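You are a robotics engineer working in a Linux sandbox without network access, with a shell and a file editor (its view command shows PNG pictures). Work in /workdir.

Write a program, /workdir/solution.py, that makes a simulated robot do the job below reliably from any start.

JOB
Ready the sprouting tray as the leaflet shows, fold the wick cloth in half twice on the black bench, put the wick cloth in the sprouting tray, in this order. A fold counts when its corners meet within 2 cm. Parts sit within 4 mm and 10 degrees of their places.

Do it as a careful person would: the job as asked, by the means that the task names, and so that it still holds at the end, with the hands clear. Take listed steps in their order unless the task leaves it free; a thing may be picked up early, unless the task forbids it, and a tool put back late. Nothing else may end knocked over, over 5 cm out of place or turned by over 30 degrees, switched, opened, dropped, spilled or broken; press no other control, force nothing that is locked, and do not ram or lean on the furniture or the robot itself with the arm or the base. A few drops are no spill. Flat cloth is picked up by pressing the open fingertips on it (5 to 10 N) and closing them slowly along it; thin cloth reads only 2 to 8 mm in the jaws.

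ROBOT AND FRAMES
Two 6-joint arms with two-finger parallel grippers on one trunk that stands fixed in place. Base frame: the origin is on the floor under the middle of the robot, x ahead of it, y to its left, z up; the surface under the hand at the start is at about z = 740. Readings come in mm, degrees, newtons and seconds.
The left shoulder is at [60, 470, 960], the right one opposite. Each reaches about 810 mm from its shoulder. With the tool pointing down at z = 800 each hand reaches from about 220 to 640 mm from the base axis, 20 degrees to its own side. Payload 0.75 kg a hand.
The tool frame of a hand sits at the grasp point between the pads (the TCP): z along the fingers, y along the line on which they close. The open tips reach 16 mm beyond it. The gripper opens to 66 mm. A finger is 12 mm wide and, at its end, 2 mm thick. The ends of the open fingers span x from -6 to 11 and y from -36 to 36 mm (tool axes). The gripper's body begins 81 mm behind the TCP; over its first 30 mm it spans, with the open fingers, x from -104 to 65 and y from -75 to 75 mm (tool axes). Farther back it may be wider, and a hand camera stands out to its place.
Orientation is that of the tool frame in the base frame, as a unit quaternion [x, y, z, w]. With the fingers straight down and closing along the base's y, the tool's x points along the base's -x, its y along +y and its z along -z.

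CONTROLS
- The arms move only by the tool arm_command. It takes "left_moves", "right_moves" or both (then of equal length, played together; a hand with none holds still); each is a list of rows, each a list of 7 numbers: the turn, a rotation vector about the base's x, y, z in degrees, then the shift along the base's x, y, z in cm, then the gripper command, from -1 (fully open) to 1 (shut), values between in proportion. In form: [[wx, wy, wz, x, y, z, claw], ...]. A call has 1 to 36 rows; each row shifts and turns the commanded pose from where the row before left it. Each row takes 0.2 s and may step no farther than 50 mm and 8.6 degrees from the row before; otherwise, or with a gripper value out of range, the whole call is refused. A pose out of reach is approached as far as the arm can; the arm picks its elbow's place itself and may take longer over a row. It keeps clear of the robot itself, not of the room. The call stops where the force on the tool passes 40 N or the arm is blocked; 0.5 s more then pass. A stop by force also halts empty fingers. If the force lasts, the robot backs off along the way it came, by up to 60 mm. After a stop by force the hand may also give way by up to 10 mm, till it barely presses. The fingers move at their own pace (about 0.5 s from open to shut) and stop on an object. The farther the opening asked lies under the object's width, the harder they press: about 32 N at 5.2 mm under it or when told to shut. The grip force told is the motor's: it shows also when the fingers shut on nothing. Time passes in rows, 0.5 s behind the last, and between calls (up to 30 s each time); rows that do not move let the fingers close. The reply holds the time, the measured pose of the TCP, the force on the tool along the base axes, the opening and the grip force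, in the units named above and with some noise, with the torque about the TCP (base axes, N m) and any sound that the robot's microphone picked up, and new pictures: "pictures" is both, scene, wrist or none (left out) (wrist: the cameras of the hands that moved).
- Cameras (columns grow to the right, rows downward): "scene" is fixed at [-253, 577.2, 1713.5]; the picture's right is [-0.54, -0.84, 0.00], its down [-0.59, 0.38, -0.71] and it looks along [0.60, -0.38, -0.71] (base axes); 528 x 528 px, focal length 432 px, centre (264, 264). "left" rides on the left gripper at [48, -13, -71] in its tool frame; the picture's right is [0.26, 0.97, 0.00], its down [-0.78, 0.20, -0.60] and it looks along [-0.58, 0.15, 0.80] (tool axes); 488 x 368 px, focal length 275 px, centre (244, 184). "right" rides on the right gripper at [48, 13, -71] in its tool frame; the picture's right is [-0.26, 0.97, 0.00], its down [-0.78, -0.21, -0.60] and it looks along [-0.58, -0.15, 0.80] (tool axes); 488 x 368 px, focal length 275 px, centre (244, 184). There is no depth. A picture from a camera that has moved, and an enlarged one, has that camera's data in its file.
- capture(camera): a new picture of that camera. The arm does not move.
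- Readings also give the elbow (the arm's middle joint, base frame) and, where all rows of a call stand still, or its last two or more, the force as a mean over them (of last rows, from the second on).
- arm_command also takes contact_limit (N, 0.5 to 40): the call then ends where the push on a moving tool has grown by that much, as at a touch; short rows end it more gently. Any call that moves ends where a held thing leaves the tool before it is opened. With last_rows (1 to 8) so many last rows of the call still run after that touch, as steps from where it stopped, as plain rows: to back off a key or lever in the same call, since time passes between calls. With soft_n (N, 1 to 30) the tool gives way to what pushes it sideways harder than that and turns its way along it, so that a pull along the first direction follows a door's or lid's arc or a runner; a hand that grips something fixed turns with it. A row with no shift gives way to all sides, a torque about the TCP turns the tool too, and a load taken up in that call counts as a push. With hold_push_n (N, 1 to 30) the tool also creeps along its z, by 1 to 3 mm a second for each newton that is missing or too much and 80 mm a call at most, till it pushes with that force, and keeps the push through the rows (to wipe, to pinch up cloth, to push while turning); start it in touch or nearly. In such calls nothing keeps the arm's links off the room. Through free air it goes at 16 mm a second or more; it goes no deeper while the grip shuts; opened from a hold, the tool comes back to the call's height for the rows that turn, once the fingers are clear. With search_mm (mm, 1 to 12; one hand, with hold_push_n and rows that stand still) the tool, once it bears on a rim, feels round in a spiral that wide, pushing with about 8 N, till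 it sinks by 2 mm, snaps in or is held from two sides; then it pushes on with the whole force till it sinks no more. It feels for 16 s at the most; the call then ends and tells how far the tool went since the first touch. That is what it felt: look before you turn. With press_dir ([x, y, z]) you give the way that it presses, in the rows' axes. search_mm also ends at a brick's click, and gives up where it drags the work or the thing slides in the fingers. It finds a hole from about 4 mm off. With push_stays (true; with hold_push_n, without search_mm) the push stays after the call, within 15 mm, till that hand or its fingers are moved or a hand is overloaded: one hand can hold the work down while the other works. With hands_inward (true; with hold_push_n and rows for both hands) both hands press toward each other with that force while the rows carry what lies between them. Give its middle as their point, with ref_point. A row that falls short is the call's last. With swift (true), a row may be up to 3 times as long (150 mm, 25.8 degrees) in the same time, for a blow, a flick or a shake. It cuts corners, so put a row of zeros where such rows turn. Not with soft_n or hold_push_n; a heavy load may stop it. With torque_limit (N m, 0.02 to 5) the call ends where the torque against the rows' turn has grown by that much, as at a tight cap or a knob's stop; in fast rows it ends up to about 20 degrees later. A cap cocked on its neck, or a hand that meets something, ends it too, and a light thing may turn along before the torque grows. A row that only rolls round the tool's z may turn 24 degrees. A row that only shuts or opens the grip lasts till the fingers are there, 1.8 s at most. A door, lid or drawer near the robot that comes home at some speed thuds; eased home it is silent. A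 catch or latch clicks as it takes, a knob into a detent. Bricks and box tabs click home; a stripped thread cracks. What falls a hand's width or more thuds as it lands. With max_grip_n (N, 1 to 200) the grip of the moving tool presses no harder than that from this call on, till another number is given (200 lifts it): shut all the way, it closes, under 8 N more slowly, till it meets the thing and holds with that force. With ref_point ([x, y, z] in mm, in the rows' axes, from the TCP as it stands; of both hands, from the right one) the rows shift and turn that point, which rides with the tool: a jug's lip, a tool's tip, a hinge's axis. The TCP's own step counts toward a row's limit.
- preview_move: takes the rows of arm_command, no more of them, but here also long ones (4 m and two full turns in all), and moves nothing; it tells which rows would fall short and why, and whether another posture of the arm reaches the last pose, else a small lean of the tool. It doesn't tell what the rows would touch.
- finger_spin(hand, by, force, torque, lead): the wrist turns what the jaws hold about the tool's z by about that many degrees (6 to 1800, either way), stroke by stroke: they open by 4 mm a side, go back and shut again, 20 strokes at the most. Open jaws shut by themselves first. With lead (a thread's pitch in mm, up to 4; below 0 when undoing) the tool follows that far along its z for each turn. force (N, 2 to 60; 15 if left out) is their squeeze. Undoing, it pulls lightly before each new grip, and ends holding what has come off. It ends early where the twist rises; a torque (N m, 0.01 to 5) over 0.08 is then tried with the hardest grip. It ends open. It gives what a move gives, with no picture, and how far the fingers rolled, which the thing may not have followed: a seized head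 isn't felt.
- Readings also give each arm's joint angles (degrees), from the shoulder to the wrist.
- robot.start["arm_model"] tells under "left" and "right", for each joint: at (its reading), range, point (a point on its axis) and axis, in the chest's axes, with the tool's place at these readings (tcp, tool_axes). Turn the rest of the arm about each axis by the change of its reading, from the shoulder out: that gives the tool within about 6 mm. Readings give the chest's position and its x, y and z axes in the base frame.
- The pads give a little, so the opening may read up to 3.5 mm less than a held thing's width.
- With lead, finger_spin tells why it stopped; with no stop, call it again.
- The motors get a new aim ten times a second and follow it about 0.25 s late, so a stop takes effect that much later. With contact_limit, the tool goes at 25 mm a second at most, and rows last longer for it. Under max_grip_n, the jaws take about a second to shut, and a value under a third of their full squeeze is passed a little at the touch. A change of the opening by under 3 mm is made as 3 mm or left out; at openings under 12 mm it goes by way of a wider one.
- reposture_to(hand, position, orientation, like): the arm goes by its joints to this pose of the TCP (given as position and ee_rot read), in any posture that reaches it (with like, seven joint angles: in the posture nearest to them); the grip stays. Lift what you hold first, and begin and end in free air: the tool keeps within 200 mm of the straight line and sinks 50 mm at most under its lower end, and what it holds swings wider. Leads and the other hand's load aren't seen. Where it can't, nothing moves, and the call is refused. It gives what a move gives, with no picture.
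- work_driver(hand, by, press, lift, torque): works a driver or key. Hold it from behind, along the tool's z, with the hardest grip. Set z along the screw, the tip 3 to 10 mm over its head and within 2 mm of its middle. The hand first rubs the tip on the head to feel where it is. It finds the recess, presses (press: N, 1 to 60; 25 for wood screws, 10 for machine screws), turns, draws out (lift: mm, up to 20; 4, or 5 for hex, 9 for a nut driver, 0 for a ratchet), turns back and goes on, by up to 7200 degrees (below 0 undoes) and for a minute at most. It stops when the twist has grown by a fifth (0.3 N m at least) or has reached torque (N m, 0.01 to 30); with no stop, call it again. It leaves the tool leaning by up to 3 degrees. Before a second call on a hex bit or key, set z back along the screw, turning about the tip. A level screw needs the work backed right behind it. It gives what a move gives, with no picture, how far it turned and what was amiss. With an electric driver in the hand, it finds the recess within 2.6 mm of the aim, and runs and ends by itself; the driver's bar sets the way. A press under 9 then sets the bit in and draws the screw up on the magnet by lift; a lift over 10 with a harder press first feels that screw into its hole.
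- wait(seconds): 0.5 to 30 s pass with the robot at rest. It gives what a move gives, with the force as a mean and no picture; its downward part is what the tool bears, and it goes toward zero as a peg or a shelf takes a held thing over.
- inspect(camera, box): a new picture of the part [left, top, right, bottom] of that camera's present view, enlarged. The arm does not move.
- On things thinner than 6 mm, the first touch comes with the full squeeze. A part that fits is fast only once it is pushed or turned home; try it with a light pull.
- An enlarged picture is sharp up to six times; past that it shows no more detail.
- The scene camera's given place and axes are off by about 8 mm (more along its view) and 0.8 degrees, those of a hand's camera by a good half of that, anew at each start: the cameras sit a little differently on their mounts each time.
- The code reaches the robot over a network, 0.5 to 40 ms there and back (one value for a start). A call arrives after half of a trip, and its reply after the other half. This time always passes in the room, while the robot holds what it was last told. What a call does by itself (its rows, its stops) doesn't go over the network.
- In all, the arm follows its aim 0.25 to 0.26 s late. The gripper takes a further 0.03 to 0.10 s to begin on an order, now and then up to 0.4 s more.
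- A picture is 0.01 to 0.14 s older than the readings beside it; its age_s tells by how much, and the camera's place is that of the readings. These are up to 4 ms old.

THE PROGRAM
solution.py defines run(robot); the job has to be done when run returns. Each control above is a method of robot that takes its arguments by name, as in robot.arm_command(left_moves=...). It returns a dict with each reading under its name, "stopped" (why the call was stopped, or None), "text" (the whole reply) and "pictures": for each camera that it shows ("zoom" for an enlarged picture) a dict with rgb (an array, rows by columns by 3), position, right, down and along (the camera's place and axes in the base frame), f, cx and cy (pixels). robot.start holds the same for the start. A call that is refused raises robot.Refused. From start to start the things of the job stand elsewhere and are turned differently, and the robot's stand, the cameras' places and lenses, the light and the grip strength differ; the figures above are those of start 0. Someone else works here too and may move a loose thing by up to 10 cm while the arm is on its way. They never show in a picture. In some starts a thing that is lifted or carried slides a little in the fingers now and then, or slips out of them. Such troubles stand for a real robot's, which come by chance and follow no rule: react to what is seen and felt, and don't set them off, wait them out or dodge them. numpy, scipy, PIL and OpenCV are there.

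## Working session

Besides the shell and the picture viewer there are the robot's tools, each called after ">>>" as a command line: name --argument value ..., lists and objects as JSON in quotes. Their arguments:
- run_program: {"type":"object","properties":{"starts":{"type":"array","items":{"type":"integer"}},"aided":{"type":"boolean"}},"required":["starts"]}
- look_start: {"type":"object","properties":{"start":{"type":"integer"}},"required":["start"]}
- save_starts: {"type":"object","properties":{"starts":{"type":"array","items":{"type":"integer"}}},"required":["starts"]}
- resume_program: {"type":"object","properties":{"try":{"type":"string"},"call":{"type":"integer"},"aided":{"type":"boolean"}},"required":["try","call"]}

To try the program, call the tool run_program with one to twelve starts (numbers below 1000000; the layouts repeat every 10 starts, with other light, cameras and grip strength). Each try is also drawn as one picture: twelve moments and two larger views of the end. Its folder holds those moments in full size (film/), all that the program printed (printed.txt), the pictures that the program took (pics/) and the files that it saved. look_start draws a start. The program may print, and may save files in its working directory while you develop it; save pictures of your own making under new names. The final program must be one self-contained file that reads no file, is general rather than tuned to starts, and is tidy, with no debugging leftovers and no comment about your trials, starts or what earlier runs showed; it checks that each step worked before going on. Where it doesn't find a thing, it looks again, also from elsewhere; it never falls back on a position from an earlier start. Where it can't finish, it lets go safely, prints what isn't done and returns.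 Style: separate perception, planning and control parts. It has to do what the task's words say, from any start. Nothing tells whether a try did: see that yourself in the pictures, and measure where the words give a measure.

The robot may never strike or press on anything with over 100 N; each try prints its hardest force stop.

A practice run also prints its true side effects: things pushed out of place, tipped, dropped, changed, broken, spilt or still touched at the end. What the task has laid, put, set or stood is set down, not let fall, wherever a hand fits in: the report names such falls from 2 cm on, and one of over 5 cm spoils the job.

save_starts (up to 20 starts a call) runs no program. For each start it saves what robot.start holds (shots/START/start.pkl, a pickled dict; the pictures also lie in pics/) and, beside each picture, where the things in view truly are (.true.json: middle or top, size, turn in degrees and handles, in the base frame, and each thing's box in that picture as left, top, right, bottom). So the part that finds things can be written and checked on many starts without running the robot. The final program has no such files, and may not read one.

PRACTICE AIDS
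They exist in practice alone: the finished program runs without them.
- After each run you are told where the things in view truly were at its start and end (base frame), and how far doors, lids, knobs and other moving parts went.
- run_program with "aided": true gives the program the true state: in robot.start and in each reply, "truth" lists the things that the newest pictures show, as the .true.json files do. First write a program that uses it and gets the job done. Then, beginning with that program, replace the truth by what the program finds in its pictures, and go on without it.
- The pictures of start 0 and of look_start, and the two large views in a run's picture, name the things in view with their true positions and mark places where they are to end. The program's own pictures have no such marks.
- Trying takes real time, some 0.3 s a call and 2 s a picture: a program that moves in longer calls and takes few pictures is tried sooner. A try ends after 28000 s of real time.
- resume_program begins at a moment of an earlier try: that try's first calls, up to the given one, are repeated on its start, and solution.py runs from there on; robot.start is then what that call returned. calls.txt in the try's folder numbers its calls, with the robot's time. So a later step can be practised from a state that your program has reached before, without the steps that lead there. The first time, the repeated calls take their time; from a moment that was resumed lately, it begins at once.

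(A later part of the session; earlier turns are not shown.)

View /workdir/view/a.png

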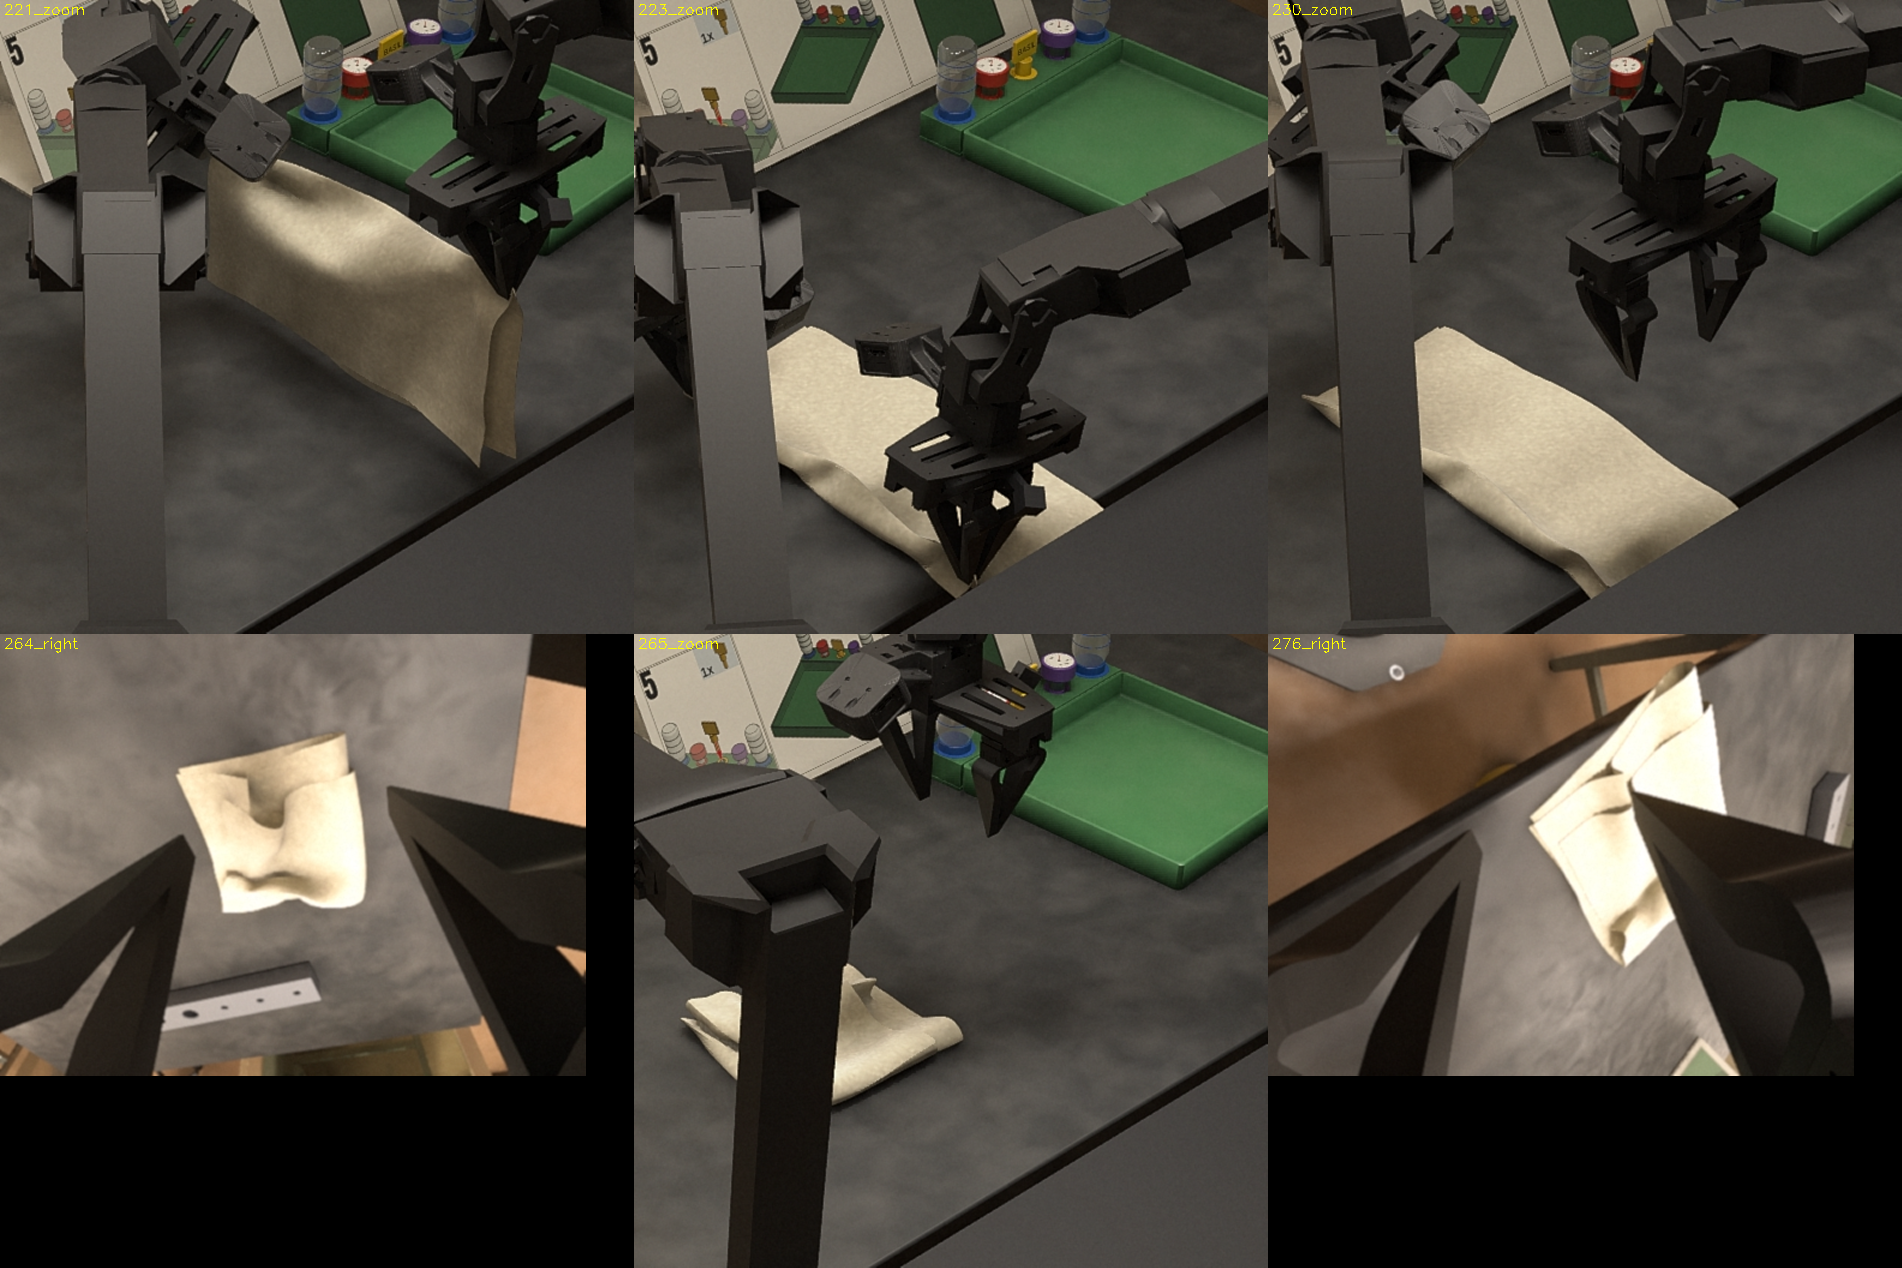

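```bash
cd /workdir && wc -l src/*.py && cat src/80_cloth.py
```

```text
  108 src/00_geometry.py
  131 src/10_model.py
  328 src/20_vision.py
  201 src/30_things.py
  126 src/40_cloth.py
  230 src/50_control.py
   85 src/60_plan.py
  313 src/70_parts.py
  385 src/80_cloth.py
   87 src/90_run.py
 1994 total
# ============================================================================
# The job: folding the cloth and laying it in the tray
# ============================================================================

PINCH_OPENING = 46.0
PINCH_PUSH = 8.0
SLIDE_PUSH = 4.0
HOLDS_CLOTH = 0.5       # the least opening of jaws with cloth in them
OVERHANG = 26.0         # of the cloth over the bench's edge, where the fingers can take it by its faces
FLAP_LEAN = 40.0
SPRING = 2.0            # how far the turned half creeps on when it is let go
SIDE_SPRING = 4.0       # and how far it draws in


def check_cloth_held(hands):
    if any(hand.opening < HOLDS_CLOTH for hand in hands):
        raise Dropped("the wick cloth slipped out of the fingers")


def move_cloth(body, routes):
    """Move the hands that hold the cloth, and make sure that they got there with it."""
    stopped = body.move(routes, STEADY, pressing=True)
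    note("moved", *(difference(hand.pose, poses[-1]) for hand, poses in routes.items()))
    check_cloth_held(routes)
    if stopped:
        raise Trouble(f"a hand with the wick cloth was stopped ({stopped})")


def find_bench_edge(hand):
    """The x of the bench's edge next to the robot."""
    for x, y in ((310, 240), (260, 300), (380, 200)):
        hand.move(*over(hand, aimed([x, hand.sign * y, 900.0], -90.0 * hand.sign, 0.0)))
        edge = sight_bench_edge(hand.look(), [x - 25.0, hand.sign * (y - 20.0)], 45.0, 60.0)
        if edge is not None:
            return edge
    raise Trouble("the bench's edge was not found")


def find_open_cloth(body, cloth):
    """Each hand looks at the cloth from over its own side of it. Returns the cloth and the hands' pictures."""
    hands = list(body.hands.values())
    elsewhere = [[-90, 0, 0], [90, 90, 0], [0, -180, 0]]
    for hand in hands:
        hand.aperture = PINCH_OPENING
    for _ in range(6):
        lookouts = {hand: cloth.pose @ aimed([0.0, hand.sign * (OPEN[1] / 2 + 25), 190.0], -90.0 * hand.sign, 0.0)
                    for hand in hands}
        body.move({hand: over(hand, within_reach(hand, pose)) for hand, pose in lookouts.items()})
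        pictures = {hand: hand.look() for hand in hands}
        found, share = sight_cloth(list(pictures.values()), cloth, 130.0, 45.0)
        note("cloth", found.middle, yaw_of(found.pose), share)
        if share > 0.75:
            near = np.abs(difference(found.pose, cloth.pose) / [25, 25, 25, 10, 10, 10]).max() < 1.0
            cloth = Cloth(level_frame(found.middle, (yaw_of(found.pose) + 45.0) % 90.0 - 45.0), OPEN)
            if near:
                return cloth, pictures
        elif elsewhere:
            cloth = Cloth(shifted(cloth.pose, elsewhere.pop(0)), OPEN)
        else:
            break
    raise Trouble("the wick cloth was not found lying flat")


def corner_place(picture, corner, span):
    """Where a corner is by this picture, else where it is believed to be."""
    place = sight_corner(picture, corner, span)
    note("  corner", corner[:3, 3], place)
    return corner[:3, 3] if place is None else place


def side_grip(hand, cloth, picture):
    """The pose in which a hand pinches the middle of the edge on its own side."""
    near, far = (corner_place(picture, cloth.corner(along, hand.sign), 16.0) for along in (-1, 1))
    inward = heading(azimuth_of(far - near) - 90.0 * hand.sign)
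    hem = sight_hem(picture, (near + far) / 2, inward, 14.0)
    note("  hem", hem)
    return eased(hand, aimed(hem + 10.0 * inward + UP, azimuth_of(inward), 0.0), -inward, 20.0)


def pinch_up(body, cloth, grips):
    """Pinch the flat cloth with each hand in its pose, if it still lies there. Returns whether they all have it."""
    body.move({hand: [shifted(pose, UP * 30)] for hand, pose in grips.items()})
    pictures = {hand: hand.look() for hand in grips}
    note("in place", outline_share(pictures.values(), cloth))
    if outline_share(pictures.values(), cloth) < 0.5:
        return False
    body.move({hand: [shifted(pose, UP * 12)] for hand, pose in grips.items()}, SLOW)
    for hand, pose in grips.items():
        hand.settle(shifted(pose, UP * 10), level=1.5, height=4.0)
    body.move({hand: [pose] for hand, pose in grips.items()}, SLOW)
    body.pinch(list(grips), PINCH_PUSH)
    note("pinched", *((difference(hand.pose, pose)[:3], hand.opening) for hand, pose in grips.items()))
    if any(hand.opening < HOLDS_CLOTH for hand in grips):
        let_go(body, list(grips))
        return False
    return True


def let_go(body, hands, rise=70.0):
    body.set_openings({hand: 24.0 for hand in hands})
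    body.move({hand: [within_reach(hand, shifted(hand.pose, UP * rise))] for hand in hands}, 2 * SLOW)


def find_folded_cloth(body, cloth):
    """The right hand looks for the folded cloth from over where it should be, then from elsewhere."""
    left, right = body.hands.values()
    left.aperture = right.aperture = FULL_OPENING
    height = 90.0 + 0.55 * cloth.size[0]
    for span, place in ((45, (0, -65, height)), (130, (0, -130, 290)), (130, (90, -150, 250)), (130, (-70, -40, 290))):
        lookout = within_reach(right, aimed(cloth.middle + place, 90.0, 0.0))
        body.move({left: over(left, rest_pose(left)), right: over(right, lookout, 860.0)})
        picture = right.look()
        found, share = sight_cloth([picture], cloth, span, 12.0 + span / 4)
        note("folded", found.middle, yaw_of(found.pose), share)
        if share > 0.65:
            corner = found.corner(-1, -1)
            return Cloth(shifted(found.pose, corner_place(picture, corner, 20.0) - corner[:3, 3]), cloth.size)
    raise Trouble("the wick cloth was not found lying neatly folded")


def fold_first(body, cloth, corner):
    """Lift the cloth by the middles of two edges, so that its halves hang together, and lay it down doubled.

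    It is laid away from the robot, with the crease on the left and two of its corners at the given place.
    Returns the halved cloth.
    """
    left, right = hands = list(body.hands.values())
    for _ in range(4):
        cloth, pictures = find_open_cloth(body, cloth)
        if pinch_up(body, cloth, {hand: side_grip(hand, cloth, picture) for hand, picture in pictures.items()}):
            break
    else:
        raise Trouble("the wick cloth could not be pinched up")
    start, half = (left.tip + right.tip) / 2, np.linalg.norm(left.tip - right.tip) / 2
    yaw = azimuth_of(left.tip - right.tip) - 90.0
    x, y = corner[0] + 15.0 + half, corner[1] - 30.0

    def holding(hand, place, turn):
        point = [*place[:2], CLOTH_Z + place[2]] + hand.sign * half * heading(90.0 + turn)
        toward = [-0.25, 1, 0] if hand is left else [0, -1, 0]
        return eased(hand, aimed(point, turn - 90.0 * hand.sign, 0.0), toward, 20.0)

    lifting = [((*start[:2], 60), yaw), ((x + 45, y + 10, 160), -10), ((x, y + 40, 160), -50), ((x, y + 40, 160), -90),
               ((x, y, 155), -90)]
    laying = [((x - gone / 20, y + gone, height), -90) for gone, height in ((25, 127), (80, 75), (140, 18), (168, 8))]
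    for path in (lifting, laying):
        move_cloth(body, {hand: [holding(hand, *stage) for stage in path] for hand in hands})
        note("film")
    let_go(body, hands)
    halved = Cloth(level_frame([x - 4.0, y + 105.0, CLOTH_Z], 0.0), HALVED)
    for hand in hands:
        hand.aperture = FULL_OPENING
    body.move({hand: [holding(hand, (x, y + 105, 150), -90)] for hand in hands})
    found, share = sight_cloth([hand.look() for hand in hands], halved, 50.0, 15.0)
    note("halved", found.middle, yaw_of(found.pose), share)
    return found if share > 0.75 else find_folded_cloth(body, halved)


def slide_cloth(hand, corner, goal):
    """Press the open fingertips on the folded cloth, and slide its near right corner from one frame to another."""
    touch = level_frame([0, 0, 0], -45.0) @ aimed([56.0, 52.0, 3.0], 0.0, 0.0)
    start, end = (eased(hand, pose @ touch, (pose @ touch)[:3, 0], 25.0) for pose in (corner, goal))
    hand.aperture = PINCH_OPENING
    hand.move(*over(hand, shifted(start, UP * 35), 820.0))
    hand.move(start, speed=SLOW)
    hand.load = -SLIDE_PUSH
    hand.body.follow({hand: [hand.pose] * 2}, pressing=True)
    note("pressed", difference(hand.pose, start), hand.force)
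    end = shifted(end, goal[:3, :3] @ corner[:3, :3].T @ (hand.tip - carry(start, FINGERTIP)))
    hand.move(end, speed=12.0, pressing=True)
    note("slid", difference(hand.pose, end), hand.force)
    lag = (carry(end, FINGERTIP) - hand.tip) * [1, 1, 0]
    if abs(lag[0]) > 2.0:
        hand.move(shifted(end, lag), speed=SLOW, pressing=True)
        note("slid", difference(hand.pose, end), hand.force)
    hand.body.follow({hand: [hand.pose] * 2}, pressing=True)
    hand.load = 0.0
    hand.shift(UP * 30, SLOW)


def flap_pose(hand, point, spin, lean=FLAP_LEAN, tilt=0.0):
    """The hand reaches in from its side of the cloth, rolled about its own axis by the spin."""
    return eased(hand, leaned(aimed(point, hand.sign * spin, tilt), [-hand.sign * lean, 0, 0]), [-1, 0, 0], 5.0)


def measure_overhang(body, corners, bench_edge):
    """Each hand looks at its corner from close by. Returns where each corner is and how far it overhangs."""
    routes = {}
    for hand, corner in corners.items():
        hand.aperture = 52.0
        routes[hand] = over(hand, flap_pose(hand, corner[:3, 3] + [16.0, hand.sign * 30.0, 48.0], 0.0), 850.0)
        routes[hand][1] = shifted(routes[hand][1], [0, hand.sign * 110.0 * (len(corners) - 1), 0])
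    body.move(routes)
    places, overhangs = {}, {}
    for hand, corner in corners.items():
        picture = hand.look()
        place = sight_corner(picture, corner, 24.0)
        if place is not None:
            edge = sight_bench_edge(picture, [bench_edge, place[1] + hand.sign * 25.0], 12.0, 36.0) or bench_edge
            side = sight_hem(picture, np.array([edge + 18.0, place[1], CLOTH_Z]), heading(-90.0 * hand.sign), 16.0)
            places[hand], overhangs[hand] = np.r_[place[0], side[1:]], edge - place[0]
            note("  overhang", hand.side, place, edge, side, overhangs[hand])
    return places, overhangs


def take_overhang(body, places, overhangs):
    """Each hand takes its overhanging corner by the faces. Returns whether they all have it.

    The right hand's corner is one of loose layers; the left hand's is on a crease.
    """
    bite, height = {"left": 18.0, "right": 26.0}, {"left": 3.0, "right": 0.0}
    grips = {}
    for hand, place in places.items():
        point = [place[0] + overhangs[hand] - 11.0, place[1] - hand.sign * bite[hand.side], BENCH_Z + height[hand.side]]
        for lean, tilt in ((42.0, 3.0), (42.0, 0.0), (34.0, 0.0), (26.0, 0.0)):
            grips[hand] = flap_pose(hand, point, 0.0, lean, tilt)
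            if hand.can_follow(shifted(grips[hand], [-15.0, hand.sign * 30.0, -3.0])):
                break
        note("  lean", lean, tilt)

    def off(back, out, up):
        return {hand: shifted(pose, [-back, hand.sign * out, up]) for hand, pose in grips.items()}

    def go(speed, *stages):
        body.move({hand: [stage[hand] for stage in stages] for hand in grips}, speed, pressing=stages[-1] is grips)

    go(1.5 * SLOW, off(12, 30, 32), off(12, 30, 2))
    go(SLOW, off(10, 2, 0), grips)
    note("at", *(difference(hand.pose, pose)[:3] for hand, pose in grips.items()), look=grips)
    body.set_openings({hand: SHUT for hand in grips}, 3)
    note("closed", *((difference(hand.pose, pose)[:3], hand.opening) for hand, pose in grips.items()), look=grips)
    if all(hand.opening > 2 * HOLDS_CLOTH for hand in grips):
        return True
    body.set_openings({hand: 40.0 for hand in grips})
    go(1.5 * SLOW, off(10, 2, 0), off(12, 34, 2), off(12, 34, 60))
    return False


def take_at_edge(body, cloth, hands, bench_edge, side):
    """Slide the folded cloth till its near end overhangs the bench's edge, and take it there by its corners.

    side is the y to which its right side is brought if it has to go far. Returns the cloth and the corners' places.
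    """
    left, right = body.hands.values()
    for _ in range(5):
        corner = cloth.corner(-1, -1)
        if abs(bench_edge - corner[0, 3] - OVERHANG) < 22.0 and abs(yaw_of(cloth.pose)) < 10.0:
            places, overhangs = measure_overhang(body, {hand: cloth.corner(-1, hand.sign) for hand in hands}, bench_edge)
            if len(places) < len(hands):
                cloth = find_folded_cloth(body, cloth)
                continue
            if 19.0 < overhangs[right] < 35.0 and 17.0 < overhangs.get(left, OVERHANG) < 42.0:
                if take_overhang(body, places, overhangs):
                    return cloth, places
                continue
            yaw = azimuth_of(places[left] - places[right]) - 90.0 if left in places else yaw_of(cloth.pose)
            corner = level_frame(places[right], yaw + 45.0)
            goal = level_frame(places[right] + [overhangs[right] - OVERHANG + 2.0, 0, 0], 45.0)
        else:
            goal = level_frame([bench_edge - OVERHANG - 1.0, side, CLOTH_Z], 45.0)
        if left in hands:
            left.move(*over(left, rest_pose(left)))
        slide_cloth(right, corner, goal)
        cloth = Cloth(goal @ inverse(cloth.corner(-1, -1)) @ cloth.pose, cloth.size)
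    raise Trouble("the wick cloth could not be taken at the bench's edge")


def fold_second(body, cloth, bench_edge, side):
    """Turn the overhanging end of the halved cloth over onto its other end. Returns the quartered cloth."""
    left, right = hands = list(body.hands.values())
    cloth, corners = take_at_edge(body, cloth, hands, bench_edge, side)
    along, across = cloth.pose[:3, :2].T
    starts = {hand: hand.tip for hand in hands}
    far = {hand: corners[hand] + along * (HALVED[0] - 10.0) for hand in hands}

    def swung(hand, angle):
        forward = (far[hand] + corners[hand] - 2 * starts[hand]) @ along - SPRING
        travel = forward * along + ((far[right] - corners[right]) @ across - SIDE_SPRING) * across + UP * 23.0
        point = starts[hand] + travel * (1 - np.cos(np.radians(angle))) / 2 + UP * 110 * np.sin(np.radians(angle))
        slack = np.interp(angle, (0, 30, 130, 180), (0, 6, 6, 6 if hand is left else 0))
        spin = np.interp(angle, (0, 90, 130, 160, 180), (0, 85, 138, 150, 153))
        lean = np.interp(angle, (0, 60, 95, 130, 180), (FLAP_LEAN, 62, 62, FLAP_LEAN, 46))
        return flap_pose(hand, point - hand.sign * slack * across, spin, lean)

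    move_cloth(body, {hand: [swung(hand, angle) for angle in (2, *range(15, 130, 15), 130)] for hand in hands})
    pictures = {hand: hand.look() for hand in hands}
    for hand, other in ((left, right), (right, left)):
        corner = level_frame(far[hand], yaw_of(cloth.corner(1, hand.sign)))
        seen = sight_corner(pictures[hand], corner, 25.0)
        note("  far corner", far[hand], seen)
        far[hand] = corner_place(pictures[other], corner, 25.0) if seen is None else seen
    move_cloth(body, {hand: [swung(hand, angle) for angle in (145, 160, 172, 180)] for hand in hands})
    ends = {hand: swung(hand, 180) for hand in hands}
    lags = {hand: (carry(pose, FINGERTIP) - hand.tip) * [1, 1, 0] for hand, pose in ends.items()}
    if np.abs(lags[right]).max() > 2.5:
        move_cloth(body, {hand: [shifted(pose, lags[hand])] for hand, pose in ends.items()})
    note("landed", *((hand.tip, carry(ends[hand], FINGERTIP)) for hand in hands), look=hands)
    body.set_openings({hand: 16.0 for hand in hands})
    body.move({hand: [shifted(pose, [0, hand.sign * 24, 10])] for hand, pose in ends.items()}, SLOW, opening=36.0)
    body.move({hand: [shifted(pose, [0, hand.sign * 40, 60])] for hand, pose in ends.items()}, STEADY)
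    middle = (far[left] + far[right]) / 2 - along * QUARTERED[0] / 2
    return find_folded_cloth(body, Cloth(level_frame(middle, yaw_of(cloth.pose) + 90.0), QUARTERED))


def basin_of(tray):
    return tray.pose @ level_frame([-131.5, 0.0, 4.0], 0.0)


def trail(basin, distance, height):
    """A point of the way by which the cloth's corners are drawn into the basin, at a distance from its end."""
    return carry(basin, np.array([32.0, -68.0, height]) + distance * heading(126.0))


def draw_into_basin(hand, basin, tray_moved):
    """Draw the cloth, held by its four loose corners, over the rim into the basin, unless the tray is moved."""
    start, turn = hand.tip, 90.0 + yaw_of(basin)

    def drawing(point, azimuth, lean):
        return eased(hand, leaned(aimed(point, azimuth, 0.0), heading(azimuth) * lean), [-1, 0, 0], 20.0)

    move_cloth(hand.body, {hand: [drawing(start + [0, -15, 20], 5, 42), drawing(start + [12, -60, 45], 30, 35),
                                  drawing(trail(basin, 250, 48), 0.75 * turn, 30)]})
    if tray_moved():
        hand.move(drawing(hand.tip * [1, 1, 0] + [40.0, 30.0, BENCH_Z + 14.0], 0.75 * turn, 15), speed=STEADY)
    else:
        move_cloth(hand.body, {hand: [drawing(trail(basin, 170, 48), turn, 25), drawing(trail(basin, 70, 36), turn, 15),
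                                      drawing(trail(basin, 0, 11), turn, 0)]})


def put_in_tray(body, cloth, tray, bench_edge, watch):
    """Take the quartered cloth by its four loose corners, lay it in the tray's basin and see that it lies there."""
    hand = body.hands["right"]
    for _ in range(3):
        if watch.tray_moved():
            watch.find_tray(hand)
        basin = basin_of(tray)
        take_at_edge(body, cloth, [hand], bench_edge, np.clip(trail(basin, 260, 0)[1] + 80.0, -160.0, -80.0))
        try:
            draw_into_basin(hand, basin, watch.tray_moved)
        except Dropped:
            pass
        note("drawn", look=[hand])
        away = -unit(hand.pose[:3, 1] * [1, 1, 0])
        pose = level_frame(np.r_[hand.tip[:2], CLOTH_Z], azimuth_of(away) + 90.0) @ level_frame([62.0, 45.0, 0.0], 0.0)
        hand.set_opening(18.0)
        hand.move(shifted(hand.pose, 6 * away + 12 * UP), shifted(hand.pose, 8 * away + 60 * UP), speed=1.5 * SLOW)
        note("film", (450, -380, 760))
        cloth = find_folded_cloth(body, Cloth(pose, QUARTERED))
        miss = carry(inverse(basin), cloth.middle)[:2]
        note("laid", miss, yaw_of(cloth.pose) - yaw_of(basin))
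        if np.abs(miss).max() < 45.0 and not watch.tray_moved():
            return
        if np.abs(miss).max() < 170.0:
            break
    raise Trouble("the wick cloth does not lie within the tray")


class Watch:
    """Keeps the fixed camera on the tray while the hands are busy elsewhere."""

    def __init__(self, body, tray):
        self.body, self.tray = body, tray
        self.seen = np.uint8(0)
        self.alarm = False
        self.reset()

    def reset(self):
        self.tray_moved()
        self.alarm = False

    def tray_moved(self):
        """Whether the tray's green has shown up, since the last reset, where it had not been."""
        picture = Picture(self.body.call("capture", camera="scene")["pictures"]["scene"])
        green = colour_mask(picture, "green").astype(np.uint8)
        note("new green", covered_area(picture, green > self.seen, basin_of(self.tray)[:3, 3], 210.0))
        self.alarm |= covered_area(picture, green > self.seen, basin_of(self.tray)[:3, 3], 210.0) > 2000.0
        self.seen = self.seen | cv2.dilate(green, np.ones((5, 5)))
        return self.alarm

    def find_tray(self, hand):
        search(hand, self.tray)
        hand.move(*over(hand, rest_pose(hand)))
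        self.reset()
```

```bash
cd /workdir && cat src/50_control.py src/60_plan.py src/90_run.py dev/debug.py dev/cfg.py
```

```text
# ============================================================================
# Control: moving the hands
# ============================================================================

PLAY = np.array([0.27, 0.72, 0.38, 0.15, 0.18, 0.1])     # a joint's lag behind its command, by friction
STIFFNESS = np.array([0.75, 4.0, 3.5, 0.18, 0.65, 0.18])  # N m per degree
FAST, STEADY, SLOW = 38.0, 18.0, 6.0                      # mm per row
SHUT = 0.0
OUT_OF_REACH = "out of reach"


def span(a, b):
    """How far apart two poses are, with a degree counting as 5.5 mm."""
    step = difference(b, a)
    return max(np.linalg.norm(step[:3]), 5.5 * np.linalg.norm(step[3:]), 1e-3)


def spaced(routes, speed):
    """Poses, one for each row, along routes that are travelled together with a gentle start and stop."""
    legs = np.max([[span(a, b) for a, b in zip(route, route[1:])] for route in routes], 0)
    marks = np.r_[0.0, np.cumsum(legs)]
    count = int(np.ceil(marks[-1] / speed)) + (marks[-1] > 0.6 * speed) + (marks[-1] > 3 * speed)
    pace = np.minimum(np.minimum(np.arange(count) + 0.7, count - 0.5 - np.arange(count)) / 2.0, 1.0)
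    rows = [[] for _ in routes]
    for done in np.cumsum(pace) / pace.sum() * marks[-1]:
        leg = min(np.searchsorted(marks, done) - 1, len(legs) - 1)
        for route, poses in zip(routes, rows):
            poses.append(nudged(route[leg], difference(route[leg + 1], route[leg]) * (done - marks[leg]) / legs[leg]))
    return rows


class Hand:
    """One arm with its gripper and camera. All its poses are true ones, not readings."""

    def __init__(self, body, side):
        self.body, self.side = body, side
        self.sign = 1.0 if side == "left" else -1.0
        self.model = ArmModel(body.robot.start, side)
        self.slack = np.zeros(6)      # where in the friction's play each joint's command lies
        self.sag = np.zeros(6)        # what is added to the commands to bear the load
        self.strain = np.zeros(6)     # how far the commands lie beyond something that the hand presses on
        self.load = 0.0
        self.aperture = FULL_OPENING
        self.read(body.robot.start)

    def read(self, reply):
        rough = np.array(reply[self.side + "_joint angles"], float)[ArmModel.JOINTS]
        joints = self.model.refined(rough, stated_tool(reply, self.side))
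        if self.strain.any():
            self.strain = self.strain - (joints - self.joints)
        self.joints = joints
        self.opening = float(reply[self.side + "_width"])
        self.force = np.array(reply[self.side + "_ft_force"], float)

    @property
    def pose(self):
        return self.model.true_pose(self.joints)

    @property
    def tip(self):
        return carry(self.pose, FINGERTIP)

    def commands(self, poses):
        """Joint commands, from the present one on, that overcome friction and load along the poses."""
        joints, slack = self.joints, self.slack
        commands = [joints + slack + self.sag + self.strain]
        for pose in poses:
            previous, joints = joints, self.model.reading_for(pose, joints)
            slack = np.clip(slack + 8.0 * (joints - previous), -PLAY, PLAY)
            lever = np.degrees(self.model.forward(joints, True)[1][2]) / 1000.0
            self.sag = self.load * lever / STIFFNESS
            commands.append(joints + slack + self.sag)
        self.slack = slack
        return commands

    def can_follow(self, *poses):
        """Whether the robot would go through the poses, which it does not where it would come too near itself."""
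        joints = [self.joints]
        for pose in poses:
            joints.append(self.model.reading_for(pose, joints[-1]))
        aims = [self.model.forward(each) for each in joints]
        rows = [self.body.row(difference(b, a), self.aperture) for a, b in zip(aims, aims[1:])]
        return "fall short" not in self.body.robot.preview_move(**{self.side + "_moves": rows})["text"]

    def picture(self, data):
        picture = Picture(data, self.pose @ self.model.mount)
        picture.tool, picture.joints = self.pose, self.joints
        picture.hide_fingers(self.opening)
        return picture

    def look(self, window=None):
        """A new picture; with a window (left, top, right, bottom) an enlarged one."""
        if window is None:
            return self.picture(self.body.call("capture", camera=self.side)["pictures"][self.side])
        box = [int(edge) for edge in window]
        return self.picture(self.body.call("inspect", camera=self.side, box=box)["pictures"]["zoom"])

    def move(self, *poses, speed=FAST, **options):
        return self.body.move({self: poses}, speed, **options)

    def shift(self, vector, speed=STEADY, **options):
        return self.move(shifted(self.pose, vector), speed=speed, **options)

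    def set_opening(self, opening, rows=1):
        self.body.set_openings({self: opening}, rows)

    def settle(self, pose, point=FINGERTIP, level=1.8, height=2.5):
        """Bring a point that rides with the tool to where it is in the pose; the wrist does the last of it."""
        goal = carry(pose, point)
        for attempt in range(6):
            now = self.pose
            miss = goal - carry(now, point)
            askew = np.linalg.norm(difference(pose, now)[3:])
            lenience = 1.0 + 0.15 * attempt
            if abs(miss[2]) > height * lenience or np.linalg.norm(miss[:2]) > 4.0 or askew > 2.0 * lenience:
                stopped = self.move(pose, speed=STEADY)
            elif np.linalg.norm(miss[:2]) > level * lenience:
                wrist = now[:3, 3] - self.model.hand_length * now[:3, 2]
                lever = carry(now, point) - wrist
                step = np.r_[miss[:2], -(miss[:2] @ lever[:2]) / lever[2]]
                turn = np.degrees(np.cross(lever, step)) / (lever @ lever)
                stopped = self.move(turned(now, turn, wrist), speed=STEADY)
            else:
                return True
            if stopped:
                break
        return False


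class Body:
    """Both hands, and the calls to the robot."""

    def __init__(self, robot):
        self.robot = robot
        self.hands = {side: Hand(self, side) for side in ("left", "right")}

    def call(self, control, **arguments):
        reply = getattr(self.robot, control)(**arguments)
        for hand in self.hands.values():
            if hand.side + "_position" in reply:
                hand.read(reply)
        return reply

    def move(self, routes, speed=FAST, **options):
        """Move hands together through their poses, passing over rows that lie just out of reach.

        Returns why the move was stopped, or None.
        """
        tracks = dict(zip(routes, spaced([[hand.pose, *poses] for hand, poses in routes.items()], speed)))
        for _ in range(4):
            stopped = self.follow(tracks, **options)
            if stopped != OUT_OF_REACH:
                break
            gaps = sum(np.array([span(hand.pose, pose) for pose in poses]) for hand, poses in tracks.items())
            if gaps[-1] < 25.0:
                return None
            tracks = {hand: poses[min(gaps.argmin() + 2, len(poses) - 1):] for hand, poses in tracks.items()}
        return stopped

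    def follow(self, tracks, pressing=False, opening=None, **options):
        """Move hands together through poses that lie a row apart, in free air or pressing on something.

        If an opening is given, the fingers go to it on the way.
        """
        before = {hand: (hand.joints, hand.slack) for hand in tracks}
        steps, goals = {}, {}
        for hand, poses in tracks.items():
            commands = hand.commands(poses)
            goals[hand] = commands[-1] - hand.slack - hand.sag
            aims = [hand.model.forward(joints) for joints in commands]
            steps[hand] = np.array([difference(b, a) for a, b in zip(aims, aims[1:])])
        pieces = np.max([np.maximum(np.linalg.norm(s[:, :3], axis=1) / 49.0, np.linalg.norm(s[:, 3:], axis=1) / 8.4)
                         for s in steps.values()], 0).astype(int) + 1
        rows = {}
        for hand, some in steps.items():
            widths = np.linspace(hand.aperture, hand.aperture if opening is None else opening, pieces.sum() + 1)
            rows[hand] = list(map(self.row, np.repeat(some / pieces[:, None], pieces, 0), widths[1:]))
            hand.aperture = widths[-1]
        stopped = self.send(rows, **options)
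        for hand, (joints, slack) in before.items():
            moved = hand.joints - joints
            short = np.zeros(6) if stopped else goals[hand] - hand.joints
            hand.strain = short * pressing
            stuck = (np.abs(moved) < 0.08) & (not pressing)
            hand.slack = np.where(stuck, np.clip(hand.slack + short, -0.85 * PLAY, 0.85 * PLAY), hand.slack)
        return stopped

    def set_openings(self, openings, count=1):
        rows = {hand: [self.row(np.zeros(6), width) for width in np.linspace(hand.aperture, opening, count + 1)[1:]]
                for hand, opening in openings.items()}
        for hand, opening in openings.items():
            hand.aperture = opening
        self.send(rows)
        if any(opening == SHUT and hand.opening > 60 for hand, opening in openings.items()):
            self.call("wait", seconds=0.5)

    def pinch(self, hands, push):
        """Press the open fingertips on what is under them and close them slowly along it."""
        for _ in range(3):
            for hand in hands:
                hand.load = -push
            self.follow({hand: [hand.pose] * 2 for hand in hands}, pressing=True)
            count = max(int((max(hand.opening for hand in hands) - 14.0) / 7.0) + 1, 1)
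            rows = {}
            for hand in hands:
                widths = np.linspace(hand.opening, min(hand.opening, 14.0), count + 1)[1:]
                rows[hand] = [self.row(np.zeros(6), width) for width in (*widths, SHUT)]
            stopped = self.send(rows)
            for hand in hands:
                hand.load, hand.aperture = 0.0, max(hand.opening, 12.0) if stopped else SHUT
            if not stopped:
                return

    def send(self, rows, **options):
        for first in range(0, len(next(iter(rows.values()))), 36):
            moves = {hand.side + "_moves": some[first:first + 36] for hand, some in rows.items()}
            reply = self.call("arm_command", **moves, **options)
            stopped = reply["stopped"] or (OUT_OF_REACH if OUT_OF_REACH in reply["text"] else None)
            if stopped:
                for hand in rows:
                    hand.slack, hand.sag, hand.strain = np.zeros((3, 6))
                return stopped
        return None

    @staticmethod
    def row(step, opening):
        claw = np.clip(1.0 - 2.0 * opening / FULL_OPENING, -1.0, 1.0)
        return [float(value) for value in (*step[3:], *(step[:3] / 10.0), claw)]


# ============================================================================
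# Planning: poses for looking, gripping and travelling
# ============================================================================

TRAVEL_Z = 930.0        # the fingertips clear everything but the leaflet at this height


def bearing(hand, point):
    return azimuth_of(np.asarray(point) - hand.model.shoulder)


def aimed(point, azimuth, tilt, offset=FINGERTIP):
    """The tool pose that puts a point of the tool frame on a point of the room."""
    return tool_pose(point, azimuth, tilt) @ frame(None, -np.asarray(offset, float))


def easy_tilt(hand, places, least, most, offset=FINGERTIP):
    """The least tilt with which the hand reaches each (point, azimuth) with a well bent elbow."""
    for tilt in np.arange(least, most + 0.1):
        spare = min(hand.model.spare_reach(aimed(point, azimuth, tilt, offset)) for point, azimuth in places)
        if spare > 60.0:
            break
    if spare < 5.0:
        raise Trouble(f"the {hand.side} hand cannot reach {np.round(places[0][0])}")
    return tilt


def view_pose(hand, point, azimuth, tilt, offset):
    """A pose from which the camera sees the point at the given place of the tool frame."""
    for _ in range(12):
        pose = aimed(point, azimuth, tilt, offset)
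        if hand.model.spare_reach(pose) > 10.0:
            break
        tilt, offset = min(tilt + 3.0, 40.0), np.add(offset, [-4.0, 0.0, 4.0])
    return pose


def within_reach(hand, pose):
    """The pose, drawn toward the shoulder as far as is needed."""
    missing = 8.0 - hand.model.spare_reach(pose)
    return shifted(pose, -heading(bearing(hand, pose[:3, 3])) * 1.1 * max(missing, 0.0))


def leaned(pose, vector):
    return turned(pose, vector, carry(pose, FINGERTIP))


def eased(hand, pose, toward, spare=15.0):
    """The pose, with the wrist swung about the fingertips toward a direction as far as is needed to reach it."""
    for angle in range(60):
        trial = leaned(pose, np.cross(UP, unit(toward)) * angle)
        if hand.model.spare_reach(trial) > spare:
            break
    return trial


def raised(hand, pose, z):
    """The pose with the fingertips at least that high."""
    return within_reach(hand, shifted(pose, UP * max(0.0, z - carry(pose, FINGERTIP)[2])))


def backed(pose, distance):
    return pose @ frame(None, [0.0, 0.0, -distance])


def twist(pose, about):
    """The azimuth of the pose once it is set upright, within half a turn of a given one."""
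    x, _, z = pose[:3, :3].T
    return about + wrap(azimuth_of(z * x[2] / (z[2] - 1.0) - x) - about)


def over(hand, pose, z=TRAVEL_Z):
    """A route to the pose that crosses the bench at that height, and turns the wrist the way that it can go."""
    start, end = raised(hand, hand.pose, z), raised(hand, pose, z)
    middle = nudged(start, difference(end, start) / 2)
    first, last = twist(start, hand.model.winding(hand.joints)), twist(end, bearing(hand, end[:3, 3]))
    if abs(last - first) > 120.0:
        middle = within_reach(hand, tool_pose(middle[:3, 3], (first + last) / 2, 0.0))
    return [start, middle, end, pose]


def rest_pose(hand):
    return tool_pose(hand.model.shoulder + [330.0, -70.0 * hand.sign, 40.0], -10.0 * hand.sign, 0.0)


# ============================================================================
# The job: its steps in their order
# ============================================================================

def note(*words, look=()): pass
class Job:
    def __init__(self, robot):
        self.body = Body(robot)
        self.left, self.right = self.body.hands["left"], self.body.hands["right"]
        self.tray, self.rack = empty_tray(), full_rack()
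        self.cloth = Cloth(level_frame([480.0, -50.0, CLOTH_Z], 0.0), OPEN)
        self.rack_home = self.bench_edge = self.watch = None

    def steps(self):
        return [("find the tray and its parts", self.survey),
                ("bring the socket block within reach", self.fetch_rack),
                ("seat the right drip feeder", lambda: self.fit(3, 4, 0.0)),
                ("seat the left drip feeder", lambda: self.fit(4, 0, 0.0)),
                ("seat the dial thermometer", lambda: self.fit(0, 1, 42.0)),
                ("seat the moisture meter", lambda: self.fit(1, 3, -42.0)),
                ("seat the name stake", lambda: self.fit(2, 2, 0.0)),
                ("put the socket block back", self.return_rack),
                ("fold the wick cloth once", self.fold_once),
                ("fold the wick cloth again", self.fold_again),
                ("put the wick cloth in the tray", self.put_away)]

    def survey(self):
        start = self.body.robot.start
        for hand in self.body.hands.values():
            hand.model.mount, _ = find_camera_mount(start["pictures"][hand.side], stated_tool(start, hand.side),
                                                    hand.opening)
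        calibrate(self.body, {self.left: self.rack, self.right: self.tray})

    def fetch_rack(self):
        self.rack_home = move_rack(self.left, self.rack, level_frame([400.0, -38.0, BENCH_Z], 0.0))
        self.left.move(*over(self.left, rest_pose(self.left)))
        search(self.right, self.rack)

    def fit(self, slot, socket, turn):
        fit_part(self.right, self.rack, self.rack.sockets[slot], self.tray, self.tray.sockets[socket], turn)

    def return_rack(self):
        self.right.move(*over(self.right, rest_pose(self.right)))
        self.watch = Watch(self.body, self.tray)
        move_rack(self.left, self.rack, self.rack_home)
        self.rack_home = None

    def fold_side(self):
        """The y of the halved cloth's right side that leaves room beside the rack."""
        rack = min(carry(self.rack.pose, [end, -24.0, 0.0])[1] for end in (-120.0, 120.0))
        return min(-20.0, rack - HALVED[1] - 35.0)

    def fold_once(self):
        self.bench_edge = find_bench_edge(self.left)
        note("bench edge", self.bench_edge)
        self.cloth = fold_first(self.body, self.cloth, (self.bench_edge - OVERHANG, self.fold_side()))

    def fold_again(self):
        self.cloth = fold_second(self.body, self.cloth, self.bench_edge, self.fold_side())

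    def put_away(self):
        put_in_tray(self.body, self.cloth, self.tray, self.bench_edge, self.watch)

    def clear_hands(self):
        """Set down what is still held, and take the hands away."""
        hands = list(self.body.hands.values())
        for hand in hands:
            hand.load = 0.0
            if hand.aperture == SHUT and hand.opening >= HOLDS_CLOTH:
                hand.shift(UP * min(BENCH_Z + 12.0 - hand.tip[2], 0.0), SLOW, contact_limit=12.0)
        holding = {hand: min(hand.opening + 16.0, FULL_OPENING) for hand in hands if hand.aperture == SHUT}
        if holding:
            self.body.set_openings(holding, 2)
        self.body.move({hand: [raised(hand, hand.pose, TRAVEL_Z)] for hand in hands})


def run(robot):
    job = Job(robot)
    steps = job.steps()
    try:
        while steps:
            steps[0][1]()
            steps.pop(0)
    except (Trouble, robot.Refused) as trouble:
        print(f"Stopped: {trouble}.\nNot done: {'; '.join(name for name, _ in steps)}.")
    finally:
        job.clear_hands()


# ---- development harness
import pickle, traceback, io, sys, time
np.set_printoptions(precision=1, suppress=True, linewidth=200)
LOG=[]; STATE={}
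def note(*words,look=()):
    for hand in look: hand.look()
    if words[0]=='film':
        if FILM:
            r=STATE['robot']; p=Picture(r.start['pictures']['scene']); X=np.array(words[1] if len(words)>1 else (420,-50,770),float); c=p.project(X); h=230*p.scale_at(X)
            r.inspect(camera='scene',box=[int(c[0]-h),int(c[1]-h),int(c[0]+h),int(c[1]+h)])
        return
    with open('notes.txt','a') as f:
        f.write('[%d %.0fs] '%(len(LOG)-1+STATE.get('base',0),STATE.get('t',0))+' '.join(('%.2f'%w if isinstance(w,(float,np.floating)) else str(w)) for w in words)+'\n')
def truth(name):
    return STATE.get('truth',{}).get(name)
class Logged:
    def __init__(s,r):
        s._r=r; s.start=r.start; s.Refused=r.Refused; LOG.append(('start',{},r.start))
    def __getattr__(s,n):
        def f(**k):
            o=getattr(s._r,n)(**k); LOG.append((n,k,o)); STATE['t']=o.get('time_s',STATE.get('t',0))
            if o.get('stopped'): note('   stop:',o['stopped'][:110])
            for l in o['text'].split('\n'):
                if 'sound' in l or 'heard' in l or 'short' in l: note('   text:',l[:160])
            for t in o.get('truth',[]): STATE.setdefault('truth',{})[t['name']+(' top' if 'top' in t else '')]=t
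            for t in o.get('truth',[]):
                if t['name']=='wick cloth' and o.get('pictures'):
                    c=np.array(t['own_corners']); line='   TRUE %s top %d open %.2f spread %.0f'%(str(c.astype(int).tolist()).replace(' ',''),t['top_z'],t['lies_open'],np.linalg.norm(c[:,None,:2]-c[:,:2],axis=-1).max())
                    if line!=STATE.get('line'): STATE['line']=line; note(line)
            return o
        return f
def _flat(x,memo):
    if id(x) in memo: return memo[id(x)]
    if isinstance(x,Logged): return None
    if type(x).__name__ in('Job','Body','Hand','ArmModel','Holder','Socket','Cloth','Watch'):
        d=memo[id(x)]={'__class__':type(x).__name__}
        d.update({k:_flat(v,memo) for k,v in vars(x).items() if k!='body' or type(x).__name__!='Holder'}); return d
    if isinstance(x,(list,tuple)): return [_flat(v,memo) for v in x]
    if isinstance(x,dict): return {k:_flat(v,memo) for k,v in x.items()}
    return x if isinstance(x,(np.ndarray,float,int,str,bool,np.generic)) else None
def _restore(x,d,seen):
    if id(x) in seen: return
    seen.add(id(x))
    for k,v in d.items():
        if k=='__class__' or v is None: continue
        if k=='watch':
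            w=x.watch=Watch.__new__(Watch); w.body,w.tray,w.seen,w.alarm=x.body,x.tray,v['seen'],False; continue
        cur=getattr(x,k,None)
        if isinstance(v,dict) and '__class__' in v and k!='cloth':
            if cur is None: cur=globals()[v['__class__']].__new__(globals()[v['__class__']]); setattr(x,k,cur)
            _restore(cur,v,seen)
        elif k=='sockets':
            for a,b in zip(cur,v): a.filled=b['filled']
        elif k=='cloth': x.cloth=Cloth(v['pose'],tuple(v['size']))
        elif k=='hands':
            for n in v: _restore(cur[n],v[n],seen)
        else: setattr(x,k,v)
def run(robot):
    robot=STATE['robot']=Logged(robot)
    try:
        if RESUME:
            now=robot.start
            first,base,saved=pickle.load(open('/workdir/runs/%s/ck_%s.pkl'%RESUME,'rb'))
            robot.start=first; job=Job(robot); _restore(job,saved,set()); STATE['base']=base
            LOG[0]=('start',{},first)
            if job.watch is None and job.bench_edge: job.watch=Watch(job.body,job.tray)
        else: job=Job(robot); first=robot.start
        steps=dict(zip('survey fetch feeder1 feeder2 red purple stake return first second put'.split(),[s for _,s in job.steps()]))
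        for name in PLAN or list(steps):
            note('==',name)
            steps[name]() if name in steps else globals()[name](job)
            note('film'); pickle.dump((first,len(LOG)-1+STATE.get('base',0),_flat(job,{})),open('ck_%s.pkl'%name,'wb'))
            note('== done',name,{h.side:h.model.errors for h in job.body.hands.values()} if name=='survey' else '')
        if not PLAN: job.clear_hands()
    except Exception: print(traceback.format_exc()[-900:])
    finally: pickle.dump(LOG,open('log.pkl','wb'))

import os
def queued():
    n=int(max(os.listdir('/workdir/runs'))[:3]); return QUEUE[max(0,min(len(QUEUE)-1,n-Q0))]
RESUME=None; PLAN=None; FILM=True
```

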